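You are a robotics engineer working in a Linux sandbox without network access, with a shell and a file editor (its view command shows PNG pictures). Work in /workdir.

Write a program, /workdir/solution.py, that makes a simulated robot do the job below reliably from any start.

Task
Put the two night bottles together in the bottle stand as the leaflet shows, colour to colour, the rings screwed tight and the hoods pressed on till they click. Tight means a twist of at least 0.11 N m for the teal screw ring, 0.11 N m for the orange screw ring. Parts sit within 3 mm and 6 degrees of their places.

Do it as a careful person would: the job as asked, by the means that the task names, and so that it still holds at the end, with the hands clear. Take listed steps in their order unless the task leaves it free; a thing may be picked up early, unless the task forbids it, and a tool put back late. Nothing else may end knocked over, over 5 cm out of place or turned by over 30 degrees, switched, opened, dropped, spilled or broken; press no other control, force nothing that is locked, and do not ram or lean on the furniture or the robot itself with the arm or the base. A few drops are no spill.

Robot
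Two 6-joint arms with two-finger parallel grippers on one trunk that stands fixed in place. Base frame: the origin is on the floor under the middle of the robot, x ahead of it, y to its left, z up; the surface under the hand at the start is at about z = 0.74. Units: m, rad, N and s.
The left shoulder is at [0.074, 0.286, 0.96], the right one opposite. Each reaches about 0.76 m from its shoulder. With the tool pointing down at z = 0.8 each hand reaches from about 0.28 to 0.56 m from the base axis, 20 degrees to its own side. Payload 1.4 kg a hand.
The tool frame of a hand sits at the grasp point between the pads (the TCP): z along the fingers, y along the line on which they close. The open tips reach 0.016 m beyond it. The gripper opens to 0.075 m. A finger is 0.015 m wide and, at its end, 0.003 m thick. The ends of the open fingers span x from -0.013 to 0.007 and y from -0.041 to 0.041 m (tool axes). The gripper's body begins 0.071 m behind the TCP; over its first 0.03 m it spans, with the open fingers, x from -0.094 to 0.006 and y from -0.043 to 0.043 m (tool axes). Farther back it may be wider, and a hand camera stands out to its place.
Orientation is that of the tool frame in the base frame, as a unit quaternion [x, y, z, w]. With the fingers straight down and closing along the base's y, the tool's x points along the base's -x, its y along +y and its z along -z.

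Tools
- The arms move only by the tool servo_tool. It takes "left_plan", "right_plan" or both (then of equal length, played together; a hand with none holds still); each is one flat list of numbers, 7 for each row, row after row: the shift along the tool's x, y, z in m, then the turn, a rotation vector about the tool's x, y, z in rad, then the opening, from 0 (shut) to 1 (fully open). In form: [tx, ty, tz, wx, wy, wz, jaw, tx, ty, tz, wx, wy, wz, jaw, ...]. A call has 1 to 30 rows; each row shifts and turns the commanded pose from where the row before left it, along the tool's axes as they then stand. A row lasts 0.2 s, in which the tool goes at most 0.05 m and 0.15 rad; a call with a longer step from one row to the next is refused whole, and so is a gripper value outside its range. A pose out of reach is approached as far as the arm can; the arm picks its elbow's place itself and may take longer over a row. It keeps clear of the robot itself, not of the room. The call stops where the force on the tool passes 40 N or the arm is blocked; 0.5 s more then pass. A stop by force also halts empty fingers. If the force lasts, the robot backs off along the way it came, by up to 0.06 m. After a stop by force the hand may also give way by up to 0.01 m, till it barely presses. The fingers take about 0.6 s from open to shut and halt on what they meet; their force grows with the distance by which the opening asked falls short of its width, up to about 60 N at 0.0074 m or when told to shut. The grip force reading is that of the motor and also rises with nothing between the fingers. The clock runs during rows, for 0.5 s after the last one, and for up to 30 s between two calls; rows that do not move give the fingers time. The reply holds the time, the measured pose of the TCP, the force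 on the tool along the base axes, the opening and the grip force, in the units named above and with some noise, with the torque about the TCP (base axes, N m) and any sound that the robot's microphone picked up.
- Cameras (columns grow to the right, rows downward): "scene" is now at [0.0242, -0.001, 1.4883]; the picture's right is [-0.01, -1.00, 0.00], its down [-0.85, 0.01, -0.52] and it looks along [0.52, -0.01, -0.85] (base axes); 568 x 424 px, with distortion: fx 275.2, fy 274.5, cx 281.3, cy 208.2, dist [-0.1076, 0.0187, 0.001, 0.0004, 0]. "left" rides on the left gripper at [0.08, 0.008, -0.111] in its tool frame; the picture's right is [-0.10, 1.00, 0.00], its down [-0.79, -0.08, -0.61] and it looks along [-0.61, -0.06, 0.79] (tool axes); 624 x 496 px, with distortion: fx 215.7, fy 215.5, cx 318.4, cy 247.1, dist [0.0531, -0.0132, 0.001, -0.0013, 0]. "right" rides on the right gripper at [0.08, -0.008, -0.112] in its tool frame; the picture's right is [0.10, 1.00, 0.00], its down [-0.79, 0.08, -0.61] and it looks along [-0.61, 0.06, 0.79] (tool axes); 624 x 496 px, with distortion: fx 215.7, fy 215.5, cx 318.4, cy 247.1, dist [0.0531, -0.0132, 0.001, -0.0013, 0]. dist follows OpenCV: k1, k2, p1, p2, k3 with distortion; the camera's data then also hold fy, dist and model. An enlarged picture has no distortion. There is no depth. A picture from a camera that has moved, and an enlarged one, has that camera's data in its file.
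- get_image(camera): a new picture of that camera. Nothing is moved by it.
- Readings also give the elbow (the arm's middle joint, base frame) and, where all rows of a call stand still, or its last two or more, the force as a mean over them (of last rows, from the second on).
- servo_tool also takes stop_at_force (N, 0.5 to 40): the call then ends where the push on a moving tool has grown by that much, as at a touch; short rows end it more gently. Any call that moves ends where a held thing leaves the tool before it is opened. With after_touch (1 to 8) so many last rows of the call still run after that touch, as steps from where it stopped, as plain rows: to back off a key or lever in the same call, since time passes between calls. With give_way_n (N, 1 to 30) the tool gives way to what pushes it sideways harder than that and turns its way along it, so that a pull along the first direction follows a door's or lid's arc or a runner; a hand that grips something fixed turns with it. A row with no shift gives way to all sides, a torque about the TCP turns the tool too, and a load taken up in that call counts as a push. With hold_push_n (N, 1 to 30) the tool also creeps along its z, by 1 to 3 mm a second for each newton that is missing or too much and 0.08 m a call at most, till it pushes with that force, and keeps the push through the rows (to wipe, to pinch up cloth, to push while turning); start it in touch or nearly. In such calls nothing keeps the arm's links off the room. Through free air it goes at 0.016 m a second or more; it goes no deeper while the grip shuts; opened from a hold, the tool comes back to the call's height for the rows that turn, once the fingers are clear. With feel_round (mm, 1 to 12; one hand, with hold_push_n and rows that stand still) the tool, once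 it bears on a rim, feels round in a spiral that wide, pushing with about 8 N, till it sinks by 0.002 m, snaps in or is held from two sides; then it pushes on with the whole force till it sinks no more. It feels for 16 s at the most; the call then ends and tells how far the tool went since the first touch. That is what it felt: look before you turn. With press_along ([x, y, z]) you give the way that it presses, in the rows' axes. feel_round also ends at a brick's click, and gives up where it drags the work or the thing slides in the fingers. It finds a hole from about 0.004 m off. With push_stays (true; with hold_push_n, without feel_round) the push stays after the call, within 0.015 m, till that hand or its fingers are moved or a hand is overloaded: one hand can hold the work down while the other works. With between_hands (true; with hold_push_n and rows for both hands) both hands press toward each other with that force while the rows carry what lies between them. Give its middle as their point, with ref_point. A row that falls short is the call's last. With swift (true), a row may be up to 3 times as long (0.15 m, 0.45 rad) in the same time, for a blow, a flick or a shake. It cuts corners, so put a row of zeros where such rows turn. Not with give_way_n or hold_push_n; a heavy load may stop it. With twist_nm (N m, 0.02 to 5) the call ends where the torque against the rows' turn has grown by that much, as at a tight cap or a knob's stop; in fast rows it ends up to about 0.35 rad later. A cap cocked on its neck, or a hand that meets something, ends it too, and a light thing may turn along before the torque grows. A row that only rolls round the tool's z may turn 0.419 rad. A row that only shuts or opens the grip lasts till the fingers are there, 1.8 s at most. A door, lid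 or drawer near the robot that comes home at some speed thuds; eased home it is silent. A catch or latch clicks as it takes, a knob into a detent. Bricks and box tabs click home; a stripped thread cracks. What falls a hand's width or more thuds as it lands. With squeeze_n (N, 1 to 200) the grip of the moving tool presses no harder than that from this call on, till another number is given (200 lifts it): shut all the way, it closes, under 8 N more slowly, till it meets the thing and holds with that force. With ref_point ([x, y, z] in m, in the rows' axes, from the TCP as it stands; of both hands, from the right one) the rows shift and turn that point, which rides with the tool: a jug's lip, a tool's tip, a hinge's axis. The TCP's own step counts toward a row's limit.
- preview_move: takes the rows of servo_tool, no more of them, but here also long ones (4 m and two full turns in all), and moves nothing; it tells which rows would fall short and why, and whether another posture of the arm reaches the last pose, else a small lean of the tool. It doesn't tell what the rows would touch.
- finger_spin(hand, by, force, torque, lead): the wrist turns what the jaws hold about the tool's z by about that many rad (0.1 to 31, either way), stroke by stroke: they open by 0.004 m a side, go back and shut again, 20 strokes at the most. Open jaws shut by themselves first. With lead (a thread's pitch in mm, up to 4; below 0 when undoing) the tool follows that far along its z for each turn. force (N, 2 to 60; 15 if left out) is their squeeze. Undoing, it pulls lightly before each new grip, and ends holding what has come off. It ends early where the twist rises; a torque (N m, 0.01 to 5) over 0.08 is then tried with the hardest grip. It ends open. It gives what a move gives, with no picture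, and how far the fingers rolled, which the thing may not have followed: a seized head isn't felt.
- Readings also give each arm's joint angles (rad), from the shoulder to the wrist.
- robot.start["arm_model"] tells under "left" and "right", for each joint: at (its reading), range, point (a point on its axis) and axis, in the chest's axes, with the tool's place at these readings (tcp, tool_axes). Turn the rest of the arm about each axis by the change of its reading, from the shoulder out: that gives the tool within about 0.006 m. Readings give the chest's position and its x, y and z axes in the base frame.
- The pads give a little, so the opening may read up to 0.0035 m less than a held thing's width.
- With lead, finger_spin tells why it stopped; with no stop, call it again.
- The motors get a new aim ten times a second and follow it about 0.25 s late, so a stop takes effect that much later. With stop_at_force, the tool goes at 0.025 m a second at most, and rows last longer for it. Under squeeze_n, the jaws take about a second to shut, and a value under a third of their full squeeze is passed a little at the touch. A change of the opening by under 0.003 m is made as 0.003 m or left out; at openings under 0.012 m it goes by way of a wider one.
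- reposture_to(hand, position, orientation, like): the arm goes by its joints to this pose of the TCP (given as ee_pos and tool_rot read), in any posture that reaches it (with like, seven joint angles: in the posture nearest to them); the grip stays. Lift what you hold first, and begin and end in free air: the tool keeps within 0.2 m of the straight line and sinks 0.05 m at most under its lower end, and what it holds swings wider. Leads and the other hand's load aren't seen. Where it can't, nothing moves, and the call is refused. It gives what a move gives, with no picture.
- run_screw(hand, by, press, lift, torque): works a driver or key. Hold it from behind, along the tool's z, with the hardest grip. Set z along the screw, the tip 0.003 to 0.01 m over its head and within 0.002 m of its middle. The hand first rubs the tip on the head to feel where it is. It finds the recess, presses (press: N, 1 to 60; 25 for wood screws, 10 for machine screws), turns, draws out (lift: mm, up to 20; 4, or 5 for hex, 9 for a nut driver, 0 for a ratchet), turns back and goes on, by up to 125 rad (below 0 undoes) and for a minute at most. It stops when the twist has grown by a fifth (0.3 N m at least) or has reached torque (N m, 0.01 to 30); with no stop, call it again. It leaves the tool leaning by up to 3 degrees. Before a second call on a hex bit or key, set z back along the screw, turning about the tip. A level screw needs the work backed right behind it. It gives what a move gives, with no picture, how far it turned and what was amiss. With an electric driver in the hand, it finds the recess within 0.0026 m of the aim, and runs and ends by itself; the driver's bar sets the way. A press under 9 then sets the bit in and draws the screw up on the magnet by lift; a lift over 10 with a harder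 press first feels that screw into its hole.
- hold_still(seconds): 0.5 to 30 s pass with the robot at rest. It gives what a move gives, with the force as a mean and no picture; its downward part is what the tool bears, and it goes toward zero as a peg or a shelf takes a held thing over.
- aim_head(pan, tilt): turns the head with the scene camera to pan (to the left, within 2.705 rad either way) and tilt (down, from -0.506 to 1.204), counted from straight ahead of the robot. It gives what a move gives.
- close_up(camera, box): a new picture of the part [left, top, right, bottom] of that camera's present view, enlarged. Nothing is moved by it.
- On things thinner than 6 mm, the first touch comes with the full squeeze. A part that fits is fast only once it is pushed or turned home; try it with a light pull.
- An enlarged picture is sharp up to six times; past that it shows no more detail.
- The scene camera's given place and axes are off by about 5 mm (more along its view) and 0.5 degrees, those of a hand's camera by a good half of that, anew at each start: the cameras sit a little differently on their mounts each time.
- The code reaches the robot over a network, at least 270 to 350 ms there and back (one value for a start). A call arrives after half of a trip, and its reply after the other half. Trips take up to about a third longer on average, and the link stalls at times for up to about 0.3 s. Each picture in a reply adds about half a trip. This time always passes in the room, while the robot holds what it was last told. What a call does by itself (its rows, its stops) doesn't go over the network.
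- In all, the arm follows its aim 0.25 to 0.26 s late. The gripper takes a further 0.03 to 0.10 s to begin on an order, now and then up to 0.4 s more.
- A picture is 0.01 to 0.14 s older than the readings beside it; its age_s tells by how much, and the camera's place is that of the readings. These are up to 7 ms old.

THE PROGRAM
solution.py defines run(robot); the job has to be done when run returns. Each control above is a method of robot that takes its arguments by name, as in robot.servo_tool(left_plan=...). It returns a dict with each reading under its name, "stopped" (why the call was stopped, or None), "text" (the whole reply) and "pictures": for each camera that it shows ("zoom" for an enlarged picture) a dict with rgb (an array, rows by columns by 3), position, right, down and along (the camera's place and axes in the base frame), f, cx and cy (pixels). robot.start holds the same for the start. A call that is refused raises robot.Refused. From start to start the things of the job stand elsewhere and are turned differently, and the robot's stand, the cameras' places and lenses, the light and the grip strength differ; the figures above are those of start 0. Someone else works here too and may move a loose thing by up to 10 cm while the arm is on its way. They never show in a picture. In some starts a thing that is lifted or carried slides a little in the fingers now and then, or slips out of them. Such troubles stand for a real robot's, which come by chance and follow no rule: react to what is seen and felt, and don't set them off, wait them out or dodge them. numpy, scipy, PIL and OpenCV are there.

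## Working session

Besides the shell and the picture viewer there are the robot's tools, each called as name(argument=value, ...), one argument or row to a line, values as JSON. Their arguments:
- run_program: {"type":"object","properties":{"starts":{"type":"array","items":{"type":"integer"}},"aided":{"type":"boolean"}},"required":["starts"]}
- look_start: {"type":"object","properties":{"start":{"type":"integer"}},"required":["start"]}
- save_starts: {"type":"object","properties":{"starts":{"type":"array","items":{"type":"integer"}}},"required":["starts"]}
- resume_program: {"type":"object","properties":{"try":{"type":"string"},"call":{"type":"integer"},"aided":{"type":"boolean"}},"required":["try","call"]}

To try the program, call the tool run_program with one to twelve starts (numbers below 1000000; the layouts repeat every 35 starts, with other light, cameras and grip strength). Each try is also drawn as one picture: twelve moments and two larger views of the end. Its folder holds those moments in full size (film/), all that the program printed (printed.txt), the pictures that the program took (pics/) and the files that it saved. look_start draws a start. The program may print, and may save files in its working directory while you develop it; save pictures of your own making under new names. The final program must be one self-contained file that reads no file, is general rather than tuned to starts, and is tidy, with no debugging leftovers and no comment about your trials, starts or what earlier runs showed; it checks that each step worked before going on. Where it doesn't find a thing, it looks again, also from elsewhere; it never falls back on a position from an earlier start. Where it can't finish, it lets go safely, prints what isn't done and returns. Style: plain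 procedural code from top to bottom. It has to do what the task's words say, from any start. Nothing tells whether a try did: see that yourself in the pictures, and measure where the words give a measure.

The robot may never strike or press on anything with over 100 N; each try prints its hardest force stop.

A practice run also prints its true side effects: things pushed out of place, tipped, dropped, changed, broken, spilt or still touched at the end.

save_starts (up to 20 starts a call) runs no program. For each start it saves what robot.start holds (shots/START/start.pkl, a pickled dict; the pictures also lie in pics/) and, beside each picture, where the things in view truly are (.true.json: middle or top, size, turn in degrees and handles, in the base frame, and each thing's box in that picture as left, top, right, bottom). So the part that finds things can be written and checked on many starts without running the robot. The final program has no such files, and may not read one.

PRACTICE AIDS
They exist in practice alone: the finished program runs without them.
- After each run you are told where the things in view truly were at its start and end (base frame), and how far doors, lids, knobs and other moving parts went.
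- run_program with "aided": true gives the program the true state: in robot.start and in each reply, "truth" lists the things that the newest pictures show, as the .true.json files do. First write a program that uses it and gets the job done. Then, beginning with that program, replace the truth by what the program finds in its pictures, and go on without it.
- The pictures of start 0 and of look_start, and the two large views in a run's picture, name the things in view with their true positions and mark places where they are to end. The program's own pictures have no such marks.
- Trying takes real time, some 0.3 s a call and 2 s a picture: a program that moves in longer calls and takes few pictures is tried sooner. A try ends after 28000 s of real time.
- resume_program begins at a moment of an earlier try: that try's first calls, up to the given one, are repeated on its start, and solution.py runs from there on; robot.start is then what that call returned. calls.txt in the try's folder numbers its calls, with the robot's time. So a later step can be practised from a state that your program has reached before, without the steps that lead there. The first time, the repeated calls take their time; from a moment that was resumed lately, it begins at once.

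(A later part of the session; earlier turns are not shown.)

```bash
cd /workdir; echo == 133; awk -F'[# ]' '$2>=548 && $2<=665' runs/036_start133/log.txt | grep -vE "bear|check scene" | cut -c1-250; echo == 135; awk -F'[# ]' '$2>=72 && $2<=125' runs/036_start135/log.txt | grep -vE "bear|check scene" | cut -c1-250
```

```text
== 133
#548   press [356.9, 127.3, 845.5] F [-0.7, 0.4, 16.4] T [-0.09, -0.18, -0.07] o 0.0543/33.6
#549   unload from [356.4, 127.4, 845.6] F [-0.8, -0.1, 18.5] T [-0.11, -0.41, 0.47] o 0.0543/33.5
#551   unloaded [357.4, 127.5, 847.3] F [-2.0, 0.6, -0.0] T [-0.04, -0.06, 0.1] o 0.0543/33.9
#552   jaws 75.0 F [-3.6, 1.5, -0.2] T [0.01, -0.02, 0.02] o 0.075/0.0
#553   rise F [1.4, -0.9, -1.8] T [0.0, -0.04, 0.01] o 0.075/0.0
#555  look True orange ring osoc:0.90/2 obot:0.62/5 otea:0.37/1 orin:0.81/1 | osoc:0.90/0 obot:0.65/2 otea:0.41/2 orin:0.72/1 x [-0.0, 0.3, 89.6] [-0.1, 0.0] true [355, 133, 852] t0 est-true [-0.7, -4.2, -1.2]
#556   rise F [0.1, -0.0, -2.2] T [-0.03, -0.05, 0.0] o 0.075/0.1
#556 CHECKPOINT next teal hood t 1152.5 cpu 62
#556 pick teal hood left hood lean 0 az 100 cost 0.7 open 75.0
#557  travel right [250.0, -500.0, 1000.0] miss [-1.8, 2.3, -0.5] F [2.4, -2.0, 1.2] T [0.03, -0.05, 0.05] o 0.075/0.0
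#560  travel left [558.2, 332.3, 874.1] miss [-18.9, -0.7, -1.6] F [-3.6, -0.6, -0.0] T [-0.03, -0.03, -0.03] o 0.075/0.0
#561  check left thoo:0.78/10 missing []
#561 PRINT the left arm is too short
#563 CHECKPOINT next teal hood t 1174.3 cpu 62
#564  travel left [250.0, 500.0, 1000.0] miss [-1.1, 0.6, -0.1] F [3.4, 2.0, 1.3] T [-0.03, -0.08, 0.04] o 0.075/0.0
#568  search scene missing []
#568 pick orange hood right hood lean 28 az 20 cost 1.3 open 75.0
#569  travel right [521.4, -117.2, 875.2] miss [-1.9, 6.0, 5.4] F [-5.0, -1.8, -0.0] T [0.0, 0.06, 0.04] o 0.075/0.0
#570  check right ohoo:0.71/1 tsle:0.64/1 osle:0.63/1 thoo:0.80/1 missing []
#575   appr 0 True miss [-0.2, 0.6, -0.3] rot 0.3 F [-0.4, -0.1, 2.1] T [-0.04, 0.06, -0.04] o 0.075/0.0
#576  look True orange hood ohoo:0.66/0 x  [2.6, -7.0] true [532, -113, 767] t0 est-true [-7.9, -3.5, -1.2]
#580   appr 22.0 True miss [-0.0, -0.2, 0.0] rot 0.1 F [2.2, 1.1, 0.2] T [-0.02, 0.06, -0.05] o 0.075/0.1
#581  look True orange hood ohoo:0.51/1 x  [1.9, -5.3] true [532, -113, 767] t0 est-true [-7.4, -3.3, -1.1]
#584   appr 8.0 True miss [0.8, 0.9, 1.2] rot 0.3 F [-3.9, -1.5, 1.6] T [0.05, -0.06, 0.0] o 0.075/0.1
#585  look True orange hood ohoo:0.47/1 x  [1.7, -4.6] true [532, -113, 767] t0 est-true [-7.2, -3.2, -1.4]
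#588   appr 0 True miss [1.8, 1.0, 0.5] rot 0.8 F [-0.3, 0.0, 2.2] T [0.01, 0.04, 0.05] o 0.075/0.0
#589   rise F [0.8, 0.4, -3.0] T [0.02, -0.06, 0.04] o 0.075/0.1
#592   appr 0 True miss [0.5, -0.7, -0.4] rot 0.2 F [0.0, -0.4, 2.4] T [-0.01, 0.08, 0.06] o 0.075/0.0
#593   jaws 0 F [-0.3, -0.3, 1.6] T [-0.01, 0.1, 0.01] o 0.0513/12.1
#594   rise F [0.5, -0.2, -2.6] T [0.03, -0.03, 0.05] o 0.0513/11.8
#594 seat orange hood cost 0.7
#595  travel right [351.7, 124.8, 937.8] miss [-2.8, 5.0, 5.9] F [0.2, 0.6, 1.3] T [-0.08, 0.03, -0.02] o 0.0513/11.9
#596  check right trin:0.68/1 orin:0.66/0 obot:0.69/0 osoc:0.76/2 osle:0.75/4 tsle:0.70/4 ttea:0.47/4 missing []
#597  travel left [356.8, 450.7, 940.0] miss [3.6, -0.8, -1.7] F [0.2, -0.6, 1.7] T [0.01, 0.1, 0.01] o 0.075/0.2
#598  check left thoo:0.65/1 orin:0.44/0! obot:0.93/4 osoc:0.81/2 trin:0.64/2 tbot:0.86/1 tsoc:0.86/3 osle:0.86/0 tsle:0.94/1 otea:0.91/0 ttea:0.62/0 missing []
#598  watch True
#600  look True orange hood osoc:0.95/7 obot:0.59/4 otea:0.56/0 orin:0.75/8 ohoo:0.82/0 | orin:0.64/2 ohoo:0.65/1 x [10.1, -0.1, 29.8] [-0.1, 3.9] true [358, 124, 927] t6 est-true [-0.2, -2.7, -0.9]
#601   appr 49.0 True miss [-0.4, 1.9, 4.2] rot 1.4 F [4.4, 6.2, 0.8] T [-0.09, 0.03, 0.0] o 0.0513/12.6
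#605   appr 27.0 True miss [-0.3, 0.8, 0.5] rot 0.1 F [-0.8, -1.2, 0.0] T [-0.09, -0.02, -0.02] o 0.0554/20.5
#607  look True orange hood osoc:0.94/6 obot:0.60/4 orin:0.85/4 ohoo:0.74/0 | orin:0.67/0 ohoo:0.64/0 x [10.4, -0.1, 29.8] [-0.1, 4.7] true [356, 132, 901] t1 est-true [-0.2, -3.0, -0.3]
#610   appr 16.0 True miss [0.7, -0.4, 0.3] rot 0.4 F [2.6, 4.0, 0.8] T [-0.08, 0.01, -0.01] o 0.0554/20.5
#615   appr 0 True miss [1.1, -0.4, 0.0] rot 0.5 F [-0.2, 0.1, 2.3] T [-0.07, -0.01, -0.01] o 0.0554/21.5
#617  look True orange hood osoc:0.90/2 obot:0.65/4 orin:0.95/3 ohoo:0.81/3 | obot:0.73/0 orin:0.87/0 ohoo:0.56/0 x [11.0, -0.1, 29.7] [-0.1, 4.8] true [355, 133, 876] t0 est-true [-0.8, -3.2, -1.4]
#618   jaws 0 F [0.7, 1.4, 4.2] T [-0.21, 0.11, 0.0] o 0.055/45.5
#622   TEXT heard: snap
#622   pressed [347.7, 122.1, 872.3] F [-1.2, -1.8, 19.5] T [-0.09, 0.04, 0.06] o 0.055/44.8 1
#622   unload from [347.7, 122.1, 872.3] F [-1.2, -1.8, 19.5] T [-0.09, 0.04, 0.06] o 0.055/44.8
#625   unloaded [350.7, 125.3, 877.6] F [-2.5, -3.9, 2.0] T [-0.04, 0.0, -0.02] o 0.055/45.5
#626   jaws 69.0 F [-1.2, -1.6, -0.5] T [-0.01, 0.0, 0.01] o 0.0691/0.1
#627   rise F [0.5, 0.4, -2.4] T [0.05, -0.06, 0.01] o 0.0691/0.2
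#629  look True orange hood osoc:0.92/1 obot:0.61/3 orin:0.53/0 ohoo:0.64/1 | obot:0.48/7 orin:0.15/1! ohoo:0.45/0 x [-0.2, -3.2, 93.1] [-0.9, -0.3] true [356, 134, 874] t0 est-true [-1.2, -6.9, -1.1]
#629 PRINT the orange hood sits askew
#631 CHECKPOINT next teal hood t 1307.4 cpu 72
#632  travel left [250.0, 500.0, 1000.0] miss [-0.5, -1.3, 1.4] F [1.2, 1.9, 0.0] T [-0.01, -0.01, -0.07] o 0.075/0.1
#634  travel right [250.0, -500.0, 1000.0] miss [1.5, -1.3, -1.9] F [-2.9, 2.8, -2.0] T [0.04, 0.02, -0.01] o 0.0691/0.1
#638  search scene missing []
#638 pick orange hood left hood lean 10 az 330 cost 0.4 open 75.0
#639  travel left [353.5, 129.5, 926.9] miss [2.4, -2.1, -1.0] F [0.0, 0.5, 1.3] T [-0.04, 0.06, -0.05] o 0.075/0.1
#640  check left ohoo:0.78/0 orin:0.67/0 trin:0.81/0 obot:0.84/1 tbot:0.79/1 osoc:0.71/1 tsoc:0.79/2 osle:0.67/1 tsle:0.74/0 thoo:0.58/0 ttea:0.53/3 missing []
#641   appr 0 True miss [0.3, 1.6, -0.5] rot 0.5 F [-0.4, 0.2, 1.8] T [0.02, 0.05, -0.01] o 0.075/0.1
#642  look True orange hood ohoo:0.60/0 x [0.8, -0.1, 95.9] [-3.4, -5.2] true [356, 134, 874] t0 est-true [-2.7, -2.5, 1.6]
#644   appr 22.0 True miss [-1.8, 0.8, 0.1] rot 0.4 F [4.0, -2.2, 0.3] T [0.04, 0.01, -0.01] o 0.075/0.1
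#645  look True orange hood ohoo:0.60/0 x [1.1, -0.5, 93.3] [-3.9, -5.9] true [356, 134, 874] t0 est-true [-2.7, -2.6, -1.0]
#649   appr 8.0 True miss [0.4, -0.3, 0.4] rot 0.2 F [0.0, -0.1, 1.4] T [0.06, 0.05, 0.02] o 0.075/0.1
#650  look True orange hood ohoo:0.54/0 x [1.1, -0.6, 93.2] [-4.0, -6.0] true [356, 134, 874] t0 est-true [-2.8, -2.6, -1.2]
#653   appr 0 True miss [-0.4, 1.0, 0.2] rot 0.2 F [0.6, 0.2, 1.8] T [0.05, 0.06, 0.04] o 0.075/0.1
#654   jaws 0 F [0.3, -0.2, 0.4] T [-0.02, 0.02, 0.05] o 0.0559/11.6
#655   rise F [0.2, 0.3, -2.9] T [-0.02, -0.04, 0.0] o 0.0557/16.8
#655 seat orange hood cost 0.2
#656  travel left [354.4, 130.5, 937.5] miss [0.7, 0.7, -1.3] F [-3.9, 2.2, -2.3] T [0.0, -0.04, -0.08] o 0.0557/16.6
#657  check left orin:0.40/1! trin:0.80/0 obot:0.49/8 tbot:0.79/2 osoc:0.40/0! tsoc:0.81/1 thoo:0.58/7 otea:0.30/0! ttea:0.60/2 missing []
#658  travel right [307.7, -127.9, 940.0] miss [0.4, 4.7, 6.8] F [2.0, 0.3, 0.2] T [-0.05, 0.06, -0.07] o 0.075/0.2
#659  check right trin:0.60/0 tbot:0.89/0 tsoc:0.82/4 orin:0.25/0! tsle:0.86/0 obot:0.23/0! osoc:0.87/3 osle:0.78/1 thoo:0.78/2 ttea:0.69/0 otea:0.45/0 missing []
#659  watch True
#661  look True orange hood osoc:0.89/0 obot:0.21/9! otea:0.19/0! orin:0.32/3! ohoo:0.52/1 | otea:0.10/0! orin:0.25/5! ohoo:0.48/1 x [6.6, 0.0, 30.4] [0.1, 9.7] true [358, 130, 936] t8 est-true [-2.6, -3.4, -0.5]
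#665   appr 49.0 True miss [-0.6, -0.1, -0.6] rot 0.2 F [0.8, -1.2, 0.8] T [0.03, 0.05, 0.0] o 0.0554/16.5
== 135
#72  look True orange bottle obot:0.69/0 x  [-0.5, 0.5] true [516, -176, 790] t0 est-true [-7.6, 6.3, 0.4]
#75   appr 0 True miss [1.7, 0.6, 1.2] rot 0.7 F [0.1, -0.5, 1.0] T [0.01, 0.06, 0.02] o 0.075/0.0
#76   rise F [0.3, -0.2, -2.6] T [0.06, -0.03, 0.08] o 0.075/0.1
#79   appr 0 True miss [-0.6, 0.4, 1.6] rot 0.4 F [4.9, 1.0, -0.7] T [-0.04, 0.02, 0.0] o 0.075/0.0
#80   jaws 0 F [1.8, 0.5, -0.4] T [-0.07, -0.07, -0.03] o 0.0519/20.3
#81   rise F [2.3, -0.2, -1.8] T [-0.01, -0.02, -0.01] o 0.0519/20.7
#81 seat orange bottle cost 0.6
#85 PRINT the right hand does not get through
#86   unload from [540.5, -21.7, 923.5] F [3.7, 2.2, -0.9] T [0.01, 0.06, -0.03] o 0.0519/20.9
#86   unloaded [540.5, -21.7, 923.5] F [3.7, 2.2, -0.9] T [0.01, 0.06, -0.03] o 0.0519/20.9
#88 CHECKPOINT next orange bottle t 184.8 cpu 15
#90  travel right [250.0, -500.0, 1000.0] miss [0.3, 1.6, 1.0] F [3.1, -2.6, 1.2] T [0.0, 0.02, 0.04] o 0.0519/20.2
#94  search scene missing []
#94 seat orange bottle cost 0.8
#95  travel right [501.4, -52.5, 890.9] miss [-11.2, -5.3, -1.2] F [-1.2, -0.3, 0.2] T [-0.03, 0.05, 0.03] o 0.0519/20.4
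#96  check right tbot:0.67/4 tsoc:0.82/3 osle:0.75/6 osoc:0.63/1 tsle:0.78/4 ttea:0.82/20 ttub:0.85/3 orin:0.68/0 ohoo:0.59/0 missing []
#97  travel left [336.2, 238.7, 940.0] miss [0.7, -1.7, 2.4] F [2.8, 1.7, 0.6] T [0.03, 0.09, 0.03] o 0.0749/0.0
#98  check left trin:0.78/0 otub:0.83/0 thoo:0.53/2 tbot:0.61/4 tsoc:0.79/1 ttea:0.80/5 osle:0.73/0 osoc:0.84/1 tsle:0.83/0 ttub:0.75/4 orin:0.66/1 otea:0.66/1 ohoo:0.84/6 missing []
#98  watch True
#100  look True orange bottle osoc:0.90/0 obot:0.62/0 | osoc:0.85/2 obot:0.59/0 x [2.0, -0.3, 69.4] [0.3, 0.6] true [507, -52, 865] t4 est-true [-7.2, 4.4, -0.4]
#100 PRINT the right arm is too short
#101   unload from [500.1, -49.2, 884.0] F [2.5, 1.3, -0.4] T [0.0, 0.02, 0.02] o 0.0519/19.9
#101   unloaded [500.1, -49.2, 884.0] F [2.5, 1.3, -0.4] T [0.0, 0.02, 0.02] o 0.0519/19.9
#103 CHECKPOINT next orange bottle t 217.2 cpu 19
#104  travel left [250.0, 500.0, 1000.0] miss [-1.2, 1.5, 0.9] F [-3.0, -2.7, -2.2] T [-0.03, -0.05, -0.01] o 0.0749/0.2
#105  travel right [250.0, -500.0, 1000.0] miss [-0.9, 0.3, 1.1] F [3.6, -2.1, 1.4] T [0.0, 0.0, -0.05] o 0.0519/20.1
#109  search scene missing []
#109 put_down orange bottle
#110  travel right [421.2, -399.5, 927.5] miss [1.3, -2.1, -0.0] F [-5.9, 1.5, -1.8] T [0.04, 0.01, 0.07] o 0.0519/20.6
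#111  check right orin:0.76/2 ttub:0.62/0 ohoo:0.80/5 ttea:0.72/8 otea:0.90/2 osoc:0.77/2 tsle:0.66/1 osle:0.79/0 missing []
#112  look True orange bottle obot:0.74/1 x [2.7, -0.2, 66.9] [0.1, 0.1] true [422, -403, 909] t3 est-true [-3.6, 8.9, 2.0]
#122   appr 12.0 True miss [-0.2, -0.6, 0.3] rot 0.1 F [1.0, -1.0, 0.4] T [0.06, 0.05, 0.01] o 0.0519/20.3
```

```bash
cd /workdir; ls; wc -l src/*.py; cat dev/build.py; cat dev/stub.py
```

```text
dev
pics
runs
shots
solution.py
src
src_v1
src_v2
src_v3
src_v4
src_v5
start0
v
  188 src/a_geometry.py
  237 src/b_vision.py
  218 src/c_filter.py
  191 src/d_motion.py
  251 src/e_search.py
  261 src/f_plan.py
  519 src/g_steps.py
 1865 total
import glob,re
parts=[open(f).read().strip("\n") for f in sorted(glob.glob("/workdir/src/*.py"))]
text="\n\n\n".join(parts)+"\n"
open("/workdir/solution.py","w").write(text)
compile(text,"solution.py","exec")
print(len(text.split("\n")), max(map(len,text.split("\n"))))
import sys; sys.path.insert(0,'/workdir/dev')
from devrun import run
```

```bash
cd /workdir; cat src/d_motion.py
```

```text
# ---------------------------------------------------------------- moving and looking

TOUCH = 7.0     # an upward force over this is more than the joints' friction


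class Setback(Exception):
    """A step did not work; the text says what was seen or felt."""


def require(condition, text):
    if not condition:
        raise Setback(text)


def call(tool, **arguments):
    reply = note_reply(getattr(S.robot, tool)(**arguments))
    S.clicks += any(line.startswith("heard") and ("snap" in line or "click" in line) for line in reply["text"].split("\n"))
    return reply


def reading_for(hand, p, R):
    """The pose that a hand must read for its tool to be truly at p, R."""
    now, turned, _ = frame(hand)
    keep = np.exp(-(np.linalg.norm(p - now) + 0.1 * np.linalg.norm(rotvec(R @ turned.T))) / 0.15)
    read = p, R
    for _ in range(2):
        error = arm_error_basis(hand, *read) @ S.x[S.block[hand]] + keep * S.x[S.block[hand + " posture"]]
        read = p - error[:3], rot(-error[3:]) @ R
    return read


def play(hand, poses, step=0.04, turn=0.13, rest=2, **options):
    """Leads the commanded pose through these poses, then rests. Returns the last reply."""
    arm = S.arms[hand]
    rows, (p, R) = [], arm.command
    for goal, axes in poses:
        swing = rotvec(R.T @ axes)
        count = int(max(1, np.ceil(np.linalg.norm(goal - p) / step), np.ceil(np.linalg.norm(swing) / turn)))
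        rows += [[*((goal - p) @ R @ rot(swing * i / count) / count), *(swing / count), arm.jaw] for i in range(count)]
        p, R = goal, axes
    rows += [[0.0] * 6 + [arm.jaw]] * rest
    for first in range(0, len(rows), 30):
        reply = call("servo_tool", **{hand + "_plan": np.ravel(rows[first:first + 30]).tolist()}, **options)
        if "out of reach" in reply["text"]:
            reply["stopped"] = "out of reach"
        if reply["stopped"]:
            (p, R), arm.push = arm.read, 0.0
            break
    arm.command = p, R
    arm.astray |= bool(reply["stopped"]) or "hold_push_n" in options
    return reply


def nudge(hand, shift, rotation=np.eye(3), **options):
    p, R = S.arms[hand].command
    return play(hand, [(p + shift, rotation @ R)], **options)


def set_jaws(hand, width, rest=2, **options):
    S.arms[hand].jaw = float(np.clip(width / OPEN, 0, 1))
    return play(hand, [], rest=rest, **options)


def upward_force(hand):
    return S.reply.get(hand + "_mean force", S.reply[hand + "_ft_force"])[2]


def gripping(hand):
    return S.reply[hand + "_opening"] > 0.004


def check_move(hand, reply):
    require(held_by(hand) is None or gripping(hand), f"the {held_by(hand)} slipped out of the {hand} hand")
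    require(reply["stopped"] in (None, "out of reach"), f"the {hand} hand {reply['stopped']}")


def travel(hand, p, R):
    """Moves a hand through free air. If its commanded pose is not known exactly, that is set anew first."""
    arm = S.arms[hand]
    arm.watching = False
    for _ in range(2):
        if arm.astray:
            arm.command, arm.astray = arm.read, False
            with suppress(S.robot.Refused):
                call("reposture_to", hand=hand, position=arm.read[0].tolist(), like=S.reply[hand + "_joint angles"],
                     orientation=Rotation.from_matrix(arm.read[1]).as_quat().tolist())
        check_move(hand, play(hand, plan_route(hand, p, R), rest=4))
        if np.linalg.norm(frame(hand)[0] - p) < 0.03:
            return
        arm.astray = True
    raise Setback(f"the {hand} hand does not get through")


def park(hand):
    """Takes a hand aside. If the other one stands by to watch, that one leaves first."""
    if S.arms[OTHER[hand]].watching:
        park(OTHER[hand])
    spot = np.array([0.25, 0.5 * SIDE[hand], 1.0])
    if np.linalg.norm(frame(hand)[0] - spot) > 0.04:
        travel(hand, spot, tool_axes(0, 0))


def offset_from(hand, goal, way):
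    """How far the tool stands off the pose goal() along way, and its miss across that."""
    miss = goal()[0] - frame(hand)[0]
    return -miss @ way, miss - (miss @ way) * way


def approach(hand, goal, way, end, stride, steer=0.8):
    """Goes against way in strides till the pose goal() is only end away. False if the tool meets something first.

    The joints' play makes the tool jump aside where it turns back, so the course is only corrected on the way down."""
    arm = S.arms[hand]
    for _ in range(20):
        gap, aside = offset_from(hand, goal, way)
        if gap < end + 0.0008:
            return True
        down = (gap - end) / np.ceil((gap - end) / stride)
        shift, turn = steer * aside - way * down, rot(steer * rotvec(goal()[1] @ frame(hand)[1].T))
        require(solve_arm(hand, arm.read[0] + shift, turn @ arm.read[1])[1] > 0.001, f"the {hand} arm is too short")
        check_move(hand, nudge(hand, shift, turn, rest=3, step=np.clip(down / 3, 0.002, 0.015)))
        require((arm.read[0] - arm.command[0]) @ way < 0.02, f"the {hand} hand is held up")
        if upward_force(hand) > TOUCH:
            break
    return False


def line_up(hand, goal, way, end, tolerance):
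    """Approaches till the pose goal() is only end away, and again from higher up if it is not met closely enough."""
    for again in range(4):
        if again:
            rise(hand, 0.012, way)
        free = approach(hand, goal, way, end, 0.004)
        gap, aside = offset_from(hand, goal, way)
        require(free or gap < end + 0.002, f"the {hand} hand meets something on its way down")
        if max(np.linalg.norm(aside), (end - gap) / 2) < tolerance * (1 + 0.4 * again):
            return
    raise Setback(f"the {hand} hand does not get to its place")


def braced(hand, p, R, force):
    """The pose to command for the tool to stay at p, R under an upward force, since the joints are soft."""
    points, axes, _, _ = arm_frames(hand, solve_arm(hand, p, R)[0])
    J = np.hstack([np.cross(axes, p - points), axes]).T
    give = J @ (J[2] * force / JOINT_STIFFNESS)
    return p - give[:3], rot(-give[3:]) @ R


def bear_down(hand, force):
    """Adds this much to the downward push, without pushing sideways."""
    p, R = S.arms[hand].read
    spot, axes = braced(hand, p, R, force)
    S.arms[hand].push += force
    return nudge(hand, spot - p, axes @ R.T, step=0.003, rest=3)


def unload(hand):
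    """Eases off until the tool no longer presses."""
    arm = S.arms[hand]
    for _ in range(6):
        force = upward_force(hand)
        if force < 4:
            break
        if arm.push > 1:
            bear_down(hand, -min(arm.push, force - 1))
        else:
            nudge(hand, UP * (force - 1) / 2500, step=0.003, rest=3)
    arm.push = 0.0
    if arm.astray:
        arm.command = arm.read[0], arm.command[1]


def rise(hand, height, way=UP):
    check_move(hand, nudge(hand, way * height, step=np.clip(height / 6, 0.004, 0.015), rest=2))


def whole_view(camera):
    S.whole[camera] = take_in(camera, S.robot.get_image(camera=camera)["pictures"][camera])
    return S.whole[camera]


def enlarged_view(camera, point, radius):
    """An enlarged picture of what lies within radius of the point."""
    whole = aim(S.whole[camera])
    half = radius * whole.f[1] / max((point - whole.p) @ whole.R[:, 2], 0.03)
    half = np.clip(half, whole.size[1] / 12, whole.size[1] / 2 - 1) * whole.size / whole.size[1]
    middle = np.clip(project(whole, point), half, whole.size - half)
    box = [int(v) for v in (*(middle - half), *(middle + half))]
    return take_in(camera, S.robot.close_up(camera=camera, box=box)["pictures"]["zoom"])
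```

```bash
cd /workdir; cat src/g_steps.py
```

```text
# ---------------------------------------------------------------- keeping track of the parts

def missing():
    return [name for name, part in S.parts.items() if not part.known and part.kind != "sleeve"]


def forget(name):
    """Notes that the place of a part is no longer known, nor that of its twin on the same plate."""
    kind = S.parts[name].kind
    for lost in [f"{colour} {kind}" for colour in COLOURS] if kind in PLATES else [name]:
        S.parts[lost].known, S.parts[lost].seated, S.parts[lost].parent = False, False, None


def observe_all(view, names):
    """Takes in these parts. If a hand's picture shows them badly, that hand may be far from where it is read."""
    before, trials = (S.x, S.P), []
    for number in range(min(len(names), 3) + 1 if view.camera in SIDE else 1):
        S.x, S.P = before[0].copy(), before[1].copy()
        if number:
            loosen(view.camera + " posture", 4 * POSTURE_ERROR)
        first = max(number - 1, 0)
        fits = observe(view, names[first:] + names[:first])
        trials.append((np.mean([fit.quality for fit in fits.values()] or [1]) - 0.08 * bool(number), fits, S.x, S.P))
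        if trials[-1][0] > 0.55:
            break
    _, fits, S.x, S.P = max(trials, key=lambda trial: trial[0])
    return fits


def check_table(view):
    """Takes in the parts on the table and the stand, and forgets those that should show plainly but don't."""
    distances = {name: np.linalg.norm(middle_of(name) - view.p) for name, part in S.parts.items()
                 if located(name) and part.parent not in SIDE and in_picture(view, middle_of(name), -40)}
    faint = [name for name, part in S.parts.items() if part.seated and part.kind in ("tube", "teat")]
    fits = observe_all(view, sorted(distances, key=lambda name: (name in faint, distances[name])))
    stand_shows = any(fit.good for name, fit in fits.items() if S.parts[name].kind == "socket")
    for name, fit in fits.items():
        part = S.parts[name]
        plain = fit.share > 0.55 and view.f[0] / distances[name] > 500 and not (part.kind == "socket" and stand_shows)
        if plain and fit.quality < 0.25 and part.parent is None and (view.camera == "scene" or part.doubts < 2):
            part.doubts += 1
            forget(name)


def survey():
    """Finds the parts with the head's camera, and any that it doesn't show with the hands' cameras."""
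    for hand in SIDE:
        park(hand)
    S.leaflet = find_leaflet(whole_view("scene"))
    tiles = [enlarged_view("scene", np.array([0.47, y, TABLE]), 0.27) for y in (0.33, 0, -0.33)]
    for tile in tiles:
        check_table(tile)
    search(tiles)
    for name in S.parts:
        if located(name) and S.parts[name].parent is None and frame(name)[1][2, 2] < 0.95:
            check_table(enlarged_view("scene", middle_of(name), 0.07))
    for hand, side in SIDE.items():
        for x, y, azimuth in ((0.33, 0.42, -0.5), (0.4, 0.2, -0.3), (0.37, 0.03, -0.7), (0.3, 0.1, -1.3)):
            if missing() and held_by(hand) is None:
                travel(hand, np.array([x, y * side, 0.97]), tool_axes(azimuth * side, 0.2))
                search([whole_view(hand)])
        park(hand)
    S.surveyed = True


def look_round(hand):
    """Checks with the hand's camera that the things on the table are still where they were."""
    before = missing()
    check_table(whole_view(hand))
    lost = [name for name in missing() if name not in before]
    require(not lost, "no longer in the same place: " + ", ".join(lost))


def keeps_apart(hand, q, busy):
    """Whether an arm stays clear of these points on its way to the joint angles q."""
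    body = np.vstack([np.vstack([arm_balls(hand, at), placed(gripper_points(OPEN)[::9], *arm_frames(hand, at)[2:])])
                      for at in np.linspace(q, S.arms[hand].joints, 8, endpoint=False)])
    return np.linalg.norm(body[:, None] - busy, axis=-1).min() > 0.17


def watch(hand, name):
    """Takes the idle hand to where its camera sees the work on a part across the view of the working hand."""
    eye, work = OTHER[hand], middle_of(name) * [1, 1, 0] + UP * (TABLE + 0.1)
    own = unit(work - aim(S.whole[hand]).p)
    busy = np.vstack([arm_balls(hand, S.arms[hand].joints), placed(moving_points(hand)[::9], *frame(hand)[:2])])
    marks = work + np.array([(x, y, z) for x in (-1, 1) for y in (-1, 1) for z in (-3, -1.5, 0, 1, 2)]) * 0.02
    others = [(SHAPES[part.kind], *frame(other)[:2]) for other, part in S.parts.items()
              if located(other) and np.linalg.norm((middle_of(other) - work)[:2]) > 0.04]
    stations = []
    for bearing, distance, askance, lean in product(SIDE[hand] * np.radians(np.arange(20, 161, 10)),
                                                    (0.26, 0.33, 0.42), (0, 0.6, -0.6), (0.3, 0.6, 0.9)):
        p = work + [-distance * np.cos(bearing), -distance * np.sin(bearing), 0.1]
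        R = tool_axes(bearing + askance, lean)
        if reach_margin(eye, p, R) > 0.15 and free_distance(placed(gripper_points(OPEN)[::3], p, R)).min() > 0.025:
            camera = p + R @ S.arms[eye].mount[0]
            hidden = np.any([hidden_by_gripper(p, R, OPEN, marks, camera, True), hidden_by_arm(hand, marks, camera, False),
                             *(hidden_by(shape, (marks - at) @ axes, (camera - at) @ axes) for shape, at, axes in others)], 0)
            across = np.linalg.norm(np.cross(own, unit(work - camera)))
            stations.append((across - distance - hidden.mean() - 0.2 * abs(askance) - 0.1 * abs(lean - 0.6), p, R))
    for _, p, R in sorted(stations, key=lambda station: -station[0]):
        if keeps_apart(eye, solve_arm(eye, p, R)[0], busy):
            S.arms[eye].jaw = 1.0
            travel(eye, p, R)
            look_round(eye)
            S.arms[eye].watching = True
            return


def close_views(hand, name):
    """Enlarged pictures of a part, from the other hand if it watches, and from the working hand."""
    middle, views = middle_of(name), []
    if S.arms[OTHER[hand]].watching:
        half = (middle[2] - TABLE) / 2
        views.append(enlarged_view(OTHER[hand], middle - UP * (half - 0.02), half + 0.025))
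    radius = max(0.055, SHAPES[S.parts[name].kind].height * 0.75)
    return [*views, enlarged_view(hand, middle - UP * 0.01, radius)]


def freedoms(name, shift, swing):
    """The ways in which a part can move, as changes of its state. In the jaws it moves along the pads only."""
    part, foot = S.parts[name], S.x[S.block[name]][:3]
    if part.parent in SIDE:
        return np.vstack([np.eye(5)[[0, 2]] * shift, np.r_[np.cross([0, 1, 0], foot - [0, 0, 0.01]), 0, 1] * swing])
    a, b = part.R[:, :2].T * GRIPS[part.kind][0]
    return np.vstack([np.eye(3, 5) * shift, np.r_[b, 1, 0] * swing, np.r_[-a, 0, 1] * swing])


def refit(name, views, moves):
    """Fits a part that may have made these moves, from several first guesses. True if it shows in the views."""
    block, before, trials = S.block[name], (S.x, S.P), []
    for spread, offset, handicap in [(0.2, 0, 0), (1, 0, 0.03), *((0.6, move, 0.07) for move in np.r_[moves, -moves])]:
        S.x, S.P = before[0].copy(), before[1].copy()
        S.x[block] += 2 * offset
        S.P[block, block] += spread ** 2 * moves.T @ moves
        for view in views:
            observe(view, [name])
        fits = [fit for fit in (fit_part(view, name) for view in views) if fit]
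        score = np.mean([fit.quality - 0.01 * fit.surprise for fit in fits] or [0]) - handicap
        trials.append((score, any(fit.good for fit in fits), S.x, S.P))
        if len(trials) > 1 and max(trial[0] for trial in trials) > 0.68:
            break
    _, seen, *best = max(trials, key=lambda trial: trial[0])
    S.x, S.P = best if seen else before
    return seen


def look_closely(hand, name, shift, swing, support=()):
    """Fits the support, and a part that may have shifted and swung, in enlarged pictures. True if the part shows."""
    views = close_views(hand, name)
    fits = [fit for view in views for fit in (observe if view.camera == hand else observe_all)(view, support).values()]
    if fits and not any(fit.good for fit in fits):
        forget(support[0])
        raise Setback("the stand is not where it was")
    return refit(name, views, freedoms(name, shift, swing))


def look_for(hand, name, shift, swing, support=()):
    """Looks closely at a part that is not held, and gives it up for lost if it does not show."""
    if not look_closely(hand, name, shift, swing, support):
        forget(name)
        raise Setback(f"the {name} is not where it should be")


# ---------------------------------------------------------------- picking and placing

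def go_over(hand, p, R, least):
    """Parks the other hand, takes this one to hover over the pose, and looks round."""
    park(OTHER[hand])
    travel(hand, p + UP * hover_rise(hand, p, R, least), R)
    look_round(hand)


def close_on(hand, grip):
    """Shuts the jaws. Returns how much wider they stand than the part should let them: 0 if they have it."""
    _, width, squeeze, _ = GRIPS[grip]
    set_jaws(hand, 0, rest=6, squeeze_n=squeeze)
    spare = S.reply[hand + "_opening"] - width
    return spare - np.clip(spare, -max(0.0035, width * (0.28 if grip in SOFT else 0.1)), 0.002)


def take_hold(hand, name, grip):
    """Notes that a part now rides with the hand, square between the pads."""
    (p, R, _), (foot, axes, _) = frame(hand), frame(name)
    across, axis = np.array([0.0, 1, 0]), unit(axes[:, 2] @ R * [1, 0, 1])
    put_part(name, hand, (foot - p) @ R * [1, 0, 1], [0.001, 0.0003, 0.001, 0.008, 0.02],
             np.stack([np.cross(across, axis), across, axis], -1))
    S.parts[name].grip = grip


def pick(name, plan):
    hand, below = plan.hand, S.parts[name].parent
    offset, hold = (table[plan.index] for table in grip_table(plan.grip))
    way = way_in(frame(name)[1] @ hold)

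    def goal(short=0.0):
        foot, axes, _ = frame(name)
        p, R = foot + axes @ offset + way * short, axes @ hold
        lowest = placed(gripper_points(plan.opening), p, R)[:, 2].min()
        return p + UP * max(0, TABLE + 0.001 - lowest), R

    S.arms[hand].jaw = plan.opening / OPEN
    loosen(name, [0.003, 0.003, 0, 0, 0])
    go_over(hand, *goal(0.045), 0.005)
    require(approach(hand, lambda: goal(0.045), UP, 0, 0.015), f"the fingers meet something over the {name}")
    look_for(hand, name, 0.003, 0.08)
    require(approach(hand, goal, way, 0.022, 0.015), f"the fingers meet something at the {name}")
    look_for(hand, name, 0.002, 0.03)
    approach(hand, goal, way, 0.008, 0.007)
    for short in (0, 0.0025):
        look_for(hand, name, 0.0015, 0.02)
        line_up(hand, lambda: goal(short), way, 0, 0.0013)
        spare = close_on(hand, plan.grip)
        if spare <= 0 or short:
            break
        set_jaws(hand, plan.opening, rest=4)
        rise(hand, 0.012, way)
    require(spare == 0, f"the jaws did not close on the {name} as they should")
    take_hold(hand, name, plan.grip)
    rise(hand, hover_rise(hand, *frame(hand)[:2], seat_of(name).depth + 0.01 if below else 0.04))


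def carrying_pose(hand, name, foot, axes, spin):
    """The tool pose that has the held part at foot, axes, with the jaws turned by spin about its axis."""
    (p, R, _), (own_foot, own_axes, _) = frame(hand), frame(name)
    across = R[:, 1] @ own_axes
    M = axes @ rot(UP * (spin - np.arctan2(-across[0], across[1]))) @ own_axes.T
    return foot + M @ (p - own_foot), M @ R


def plan_carry(hand, name, place):
    """The best way to hold a part at a place in the present grip: its cost, and the tool's goal as a function."""
    p, R = map(np.array, zip(*(carrying_pose(hand, name, *place.pose(), spin) for spin in AZIMUTHS)))
    cost = rate(hand, p, R, jaw_widths(S.parts[name].grip)[1], place.depth + 0.015, place.support)
    return SimpleNamespace(cost=cost.min() + place.cost, place=place,
                           goal=lambda: carrying_pose(hand, name, *place.pose(), AZIMUTHS[cost.argmin()]))


def misfit(name):
    """How far a part is off its seat: aside, upwards, and in tilt."""
    foot, axes, _ = frame(name)
    miss = foot + (axes[:, 2] - UP) * GRIPS[S.parts[name].kind][0] - seat_of(name).pose()[0]
    return np.array([np.linalg.norm(miss[:2]), miss[2], np.arccos(min(1, axes[2, 2]))])


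def lose_hold(name):
    """Notes that a part has left the hand. If it was over its seat, that is where it is looked for first."""
    base = seat_of(name).base
    over_seat = located(base) and misfit(name)[0] < 0.02
    forget(name)
    if over_seat:
        put_part(name, base, UP * SEATS[S.parts[name].kind][1], [0.0005] * 3 + [0.005] * 2)


def let_go(hand, name):
    """Opens the jaws and lifts the hand clear."""
    unload(hand)
    set_jaws(hand, jaw_widths(S.parts[name].grip)[1] + 0.004, rest=4)
    lose_hold(name)
    rise(hand, 0.05, way_in(frame(hand)[1]))


def put_down(name, places=None):
    """Puts a held part down on a free spot of the table, so that it can be picked up in another grip."""
    hand = S.parts[name].parent
    carry = cheapest(plan_carry(hand, name, place) for place in places or stopovers(name))
    require(carry is not None, f"there is no room to put the {name} down")
    go_over(hand, *carry.goal(), 0.035)
    look_closely(hand, name, 0.003, 0.08)
    approach(hand, carry.goal, UP, 0.012, 0.012)
    approach(hand, carry.goal, UP, 0.001, 0.004)
    let_go(hand, name)


def bring(hand, name, carry):
    """Carries the held part over its seat and lowers it into it."""
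    goal, place = carry.goal, carry.place
    go_over(hand, *goal(), place.depth + 0.015)
    watch(hand, name)
    require(look_closely(hand, name, 0.003, 0.08, place.support), f"the {name} does not show in the {hand} hand")
    if place.depth > place.close + 0.02:
        line_up(hand, goal, UP, place.depth + 0.004, 0.003)
    for _ in range(3):
        require(approach(hand, goal, UP, place.close + 0.013, 0.012), f"the {name} meets something on its way down")
        look_closely(hand, name, 0.002, 0.05, place.support)
        line_up(hand, goal, UP, place.close + 0.002, 0.001)
        approach(hand, goal, UP, 0, 0.005, steer=0)
        look_closely(hand, name, 0.002, 0.07, place.support)
        if np.all(misfit(name) < [0.005, 0.0045, 0.2 if S.parts[name].kind == "teat" else 0.09]):
            return
        rise(hand, max(0.01, place.close + 0.022 - misfit(name)[1]))
    raise Setback(f"the {name} does not go down into its place")


def press_home(hand):
    """Presses the held hood down, harder and harder, till it clicks."""
    set_jaws(hand, 0, squeeze_n=45)
    for _ in range(10):
        if S.clicks or upward_force(hand) > 32:
            break
        bear_down(hand, 5)


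def seat(name, carry):
    """Puts a held part in its place on the stand, and looks whether it sits right."""
    part, place = S.parts[name], carry.place
    hand, socket, spot = part.parent, place.support[0], UP * SEATS[part.kind][1]
    loosen(socket, [0.001, 0.001, 0, 0, 0])
    S.clicks = 0
    bring(hand, name, carry)
    if part.kind == "hood":
        press_home(hand)
        part.clicked |= S.clicks > 0
    let_go(hand, name)
    loosen(socket, [0.0007, 0.0007, 0, 0, 0])
    look_for(hand, name, 0.002, 0.09, place.support)
    require(np.all(misfit(name) < SITS_RIGHT), f"the {name} sits askew")
    require(part.kind != "hood" or part.clicked, f"the {name} did not click")
    part.seated, part.done = True, part.kind not in ("ring", "hood")
    if part.kind == "teat":
        put_part(name, place.base, spot + S.x[S.block[name]][:3] * [1, 1, 0], [0.0007, 0.0007, 0.0003, 0.005, 0.005])
    else:
        put_part(name, place.base, spot, [0.0003, 0.0003, 0.001 if part.kind == "ring" else 0.0002, 0.002, 0.002])


def fit_in(name):
    """Takes a part from wherever it is to its place on the stand, or to where it can be gripped better."""
    part, stops = S.parts[name], None
    require(part.known, f"the {name} is not to be seen")
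    if part.parent not in SIDE:
        plan, stops = plan_pick(name)
        pick(name, plan)
    elif part.attempts % 3 == 0:
        stops = stopovers(name)
    carry = plan_carry(part.parent, name, seat_of(name))
    if stops or np.isinf(carry.cost):
        put_down(name, stops)
    else:
        seat(name, carry)


# ---------------------------------------------------------------- screwing

def plan_strokes(name):
    """The hand, the lean and the range of azimuths that turn a ring best."""
    p, R = grip_table("ring's flange")
    p, leans, plans = p + seat_of(name).pose()[0] - UP * 0.002, GRIPS["ring's flange"][3], []
    for hand in SIDE:
        cost = rate(hand, p, R, OPEN, 0.05, [name, *stack_of(name)]) + 12 * (leans[:, None] - 0.2) ** 2
        for lean, start, count in product(range(len(leans)), range(len(AZIMUTHS)), range(5, 19)):
            worst = cost[lean, (start - np.arange(count + 1)) % len(AZIMUTHS)].max()
            plans.append(SimpleNamespace(cost=worst + 18 / (count - 2), hand=hand, lean=lean, start=AZIMUTHS[start],
                                         sweep=AZIMUTHS[count]))
    best = cheapest(plans)
    require(best is not None, f"the {name} can't be reached for turning")
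    return best


def press(hand, force):
    """Presses straight down with this force."""
    bear_down(hand, force - max(upward_force(hand), 0))
    play(hand, [], rest=6, hold_push_n=force, press_along=(-UP @ S.arms[hand].command[1]).tolist())


def screw_on(name):
    """Screws a ring down in strokes. The push keeps the bottle from turning along, and limits the twist."""
    plan, support = plan_strokes(name), stack_of(name)
    hand, (offset, hold) = plan.hand, (table[plan.lean, 0] for table in grip_table("ring's flange"))

    def goal(turned=0.0):
        spin = rot(UP * (plan.start - turned))
        return frame(name)[0] + spin @ offset, spin @ hold

    def turned_so_far():
        across = frame(hand)[1][:, 1]
        return (plan.start - np.arctan2(-across[0], across[1]) + 1) % (2 * np.pi) - 1

    def swing(last, force, **options):
        """Takes the tool round the ring's axis, from where it is."""
        angles = np.linspace(turned_so_far(), last, int(abs(last - turned_so_far()) / 0.095) + 2)
        poses = [braced(hand, *reading_for(hand, *goal(angle)), force) for angle in angles]
        p = S.arms[hand].command[0]
        if force:
            options.update(turn=0.1, hold_push_n=force, press_along=(-UP @ poses[0][1]).tolist())
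        return play(hand, [(p + spot - poses[0][0], axes) for spot, axes in poses[1:]], **options)

    def measure_height():
        loosen(name, [0, 0, 0.001, 0, 0])
        loosen(support[0], [0.0007, 0.0007, 0, 0, 0])
        require(look_closely(hand, name, 0.0005, 0.01, support), f"the {name} does not show on its bottle")
        return S.x[S.block[name]][2]

    S.arms[hand].jaw = 1.0
    go_over(hand, *goal(), 0.05)
    watch(hand, name)
    approach(hand, goal, UP, 0.012, 0.013)
    for _ in range(int(14 / plan.sweep) + 3):
        measure_height()
        line_up(hand, goal, UP, 0, 0.002)
        require(close_on(hand, "ring's flange") == 0, f"the jaws did not close on the {name} as they should")
        press(hand, 16)
        reply = swing(plan.sweep - 0.35, 16, rest=0, twist_nm=0.15)
        S.x[S.block[name]][2] -= THREAD_PITCH * turned_so_far() / (2 * np.pi)
        twist = 0.0
        if "torque" in (reply["stopped"] or ""):
            press(hand, 16)
            twist = swing(turned_so_far() + 0.35, 16, rest=0)[hand + "_ft_torque"][2]
        unload(hand)
        set_jaws(hand, OPEN, rest=3)
        rise(hand, 0.008)
        if twist > 0.17 and measure_height() < TIGHT_HEIGHT + 0.0012:
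            S.parts[name].done = True
            return rise(hand, 0.045)
        check_move(hand, swing(0, 0, rest=4))
    raise Setback(f"the {name} does not get tight")


# ---------------------------------------------------------------- the job

def inspect(name):
    """Looks whether a hood still stands over its socket: with the head's camera, and in doubt from close by."""
    part, support = S.parts[name], stack_of(name)
    for hand in SIDE:
        park(hand)
    loosen(support[0], [0.001, 0.001, 0, 0, 0])
    fit = observe(enlarged_view("scene", middle_of(name) - UP * 0.05, 0.11), [support[0], name]).get(name)
    if fit is None or not fit.good:
        plan = plan_pick(name)[0]
        offset, hold = (table[plan.index] for table in grip_table(plan.grip))
        go_over(plan.hand, frame(name)[0] + offset, hold, 0.07)
        watch(plan.hand, name)
        look_for(plan.hand, name, 0.01, 0.15, support)
        part.seated = np.all(misfit(name) < SITS_RIGHT)
        require(part.seated, f"the {name} no longer sits right")
    part.done = True


def back_off():
    """Opens a hand that holds no part, and lifts both hands clear of the table."""
    for hand, arm in S.arms.items():
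        if arm.jaw == 0:
            unload(hand)
            play(hand, [], rest=6)
            if held_by(hand) and not gripping(hand):
                lose_hold(held_by(hand))
            if not held_by(hand):
                set_jaws(hand, S.reply[hand + "_opening"] + 0.014, rest=3)
        p, R, _ = frame(hand)
        crowded = free_distance(placed(moving_points(hand), p, R)).min() < 0.012
        nudge(hand, UP * hover_rise(hand, p, R, 0.04 * crowded), step=0.012)


def attempt(step, *arguments):
    """Takes a step. After a setback it says what happened, and gets the hands clear for a new look at the table."""
    try:
        step(*arguments)
    except (Setback, S.robot.Refused) as setback:
        print(setback)
        S.surveyed = False
        back_off()


def get_ready():
    """Turns the head to the table, and has each hand's camera look at its fingers till they show well."""
    call("aim_head", pan=0.0, tilt=1.02)
    for hand in SIDE:
        for y in (0.45, 0.35, 0.25):
            travel(hand, np.array([0.25, y * SIDE[hand], 1.0]), tool_axes(0, 0))
            picture = S.robot.close_up(camera=hand, box=[230, 170, 430, 330])["pictures"]["zoom"]
            if observe_fingers(take_in(hand, picture)):
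                break


def share_out(a, b):
    """Tubes and teats have no colour: gives each bottle the one that is easier to bring to it."""
    picks = [rate_picks(name, frame(name)[:2], [S.parts[name].kind]) for name in (a, b)]
    plans = [plan_move(name, source, seat_of(name)) for name in (a, b) for source in picks]
    costs = [plan.cost if plan else 20 for plan in plans]
    if costs[1] + costs[2] < costs[0] + costs[3]:
        S.block[a], S.block[b], S.parts[a].R, S.parts[b].R = S.block[b], S.block[a], S.parts[b].R, S.parts[a].R


def still_to_do():
    """The parts that are not yet fitted, in the leaflet's order."""
    return [f"{colour} {kind}" for kind in SEATS for colour in COLOURS if not S.parts[f"{colour} {kind}"].done]


def next_step():
    """Works on one part of the kind whose turn it is: the one that is begun, else the one tried less often."""
    kind = S.parts[still_to_do()[0]].kind
    parts = {name: S.parts[name] for name in still_to_do() if S.parts[name].kind == kind}
    name = min(parts, key=lambda n: (kind == "hood" and parts[n].seated, parts[n].parent is None, parts[n].attempts))
    parts[name].attempts += 1
    if missing() or not S.surveyed:
        survey()
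    require(plate_pose("socket") is not None, "the stand is not to be seen")
    if kind in ("tube", "teat") and sum(part.known and part.parent is None for part in parts.values()) == 2:
        share_out(*parts)
    if not parts[name].seated:
        fit_in(name)
    elif kind == "ring":
        screw_on(name)
    else:
        inspect(name)


def run(robot):
    cv2.setNumThreads(1)
    S.robot, S.surveyed = robot, False
    start_filter(robot.start)
    attempt(get_ready)
    while still_to_do() and max(S.parts[name].attempts for name in still_to_do()) < MOST_ATTEMPTS:
        attempt(next_step)
    for hand in [*SIDE] * 2:
        if held_by(hand):
            attempt(put_down, held_by(hand))
        attempt(park, hand)
    print("Not done: " + ", ".join(still_to_do()) if still_to_do() else "Both bottles are put together.")
```

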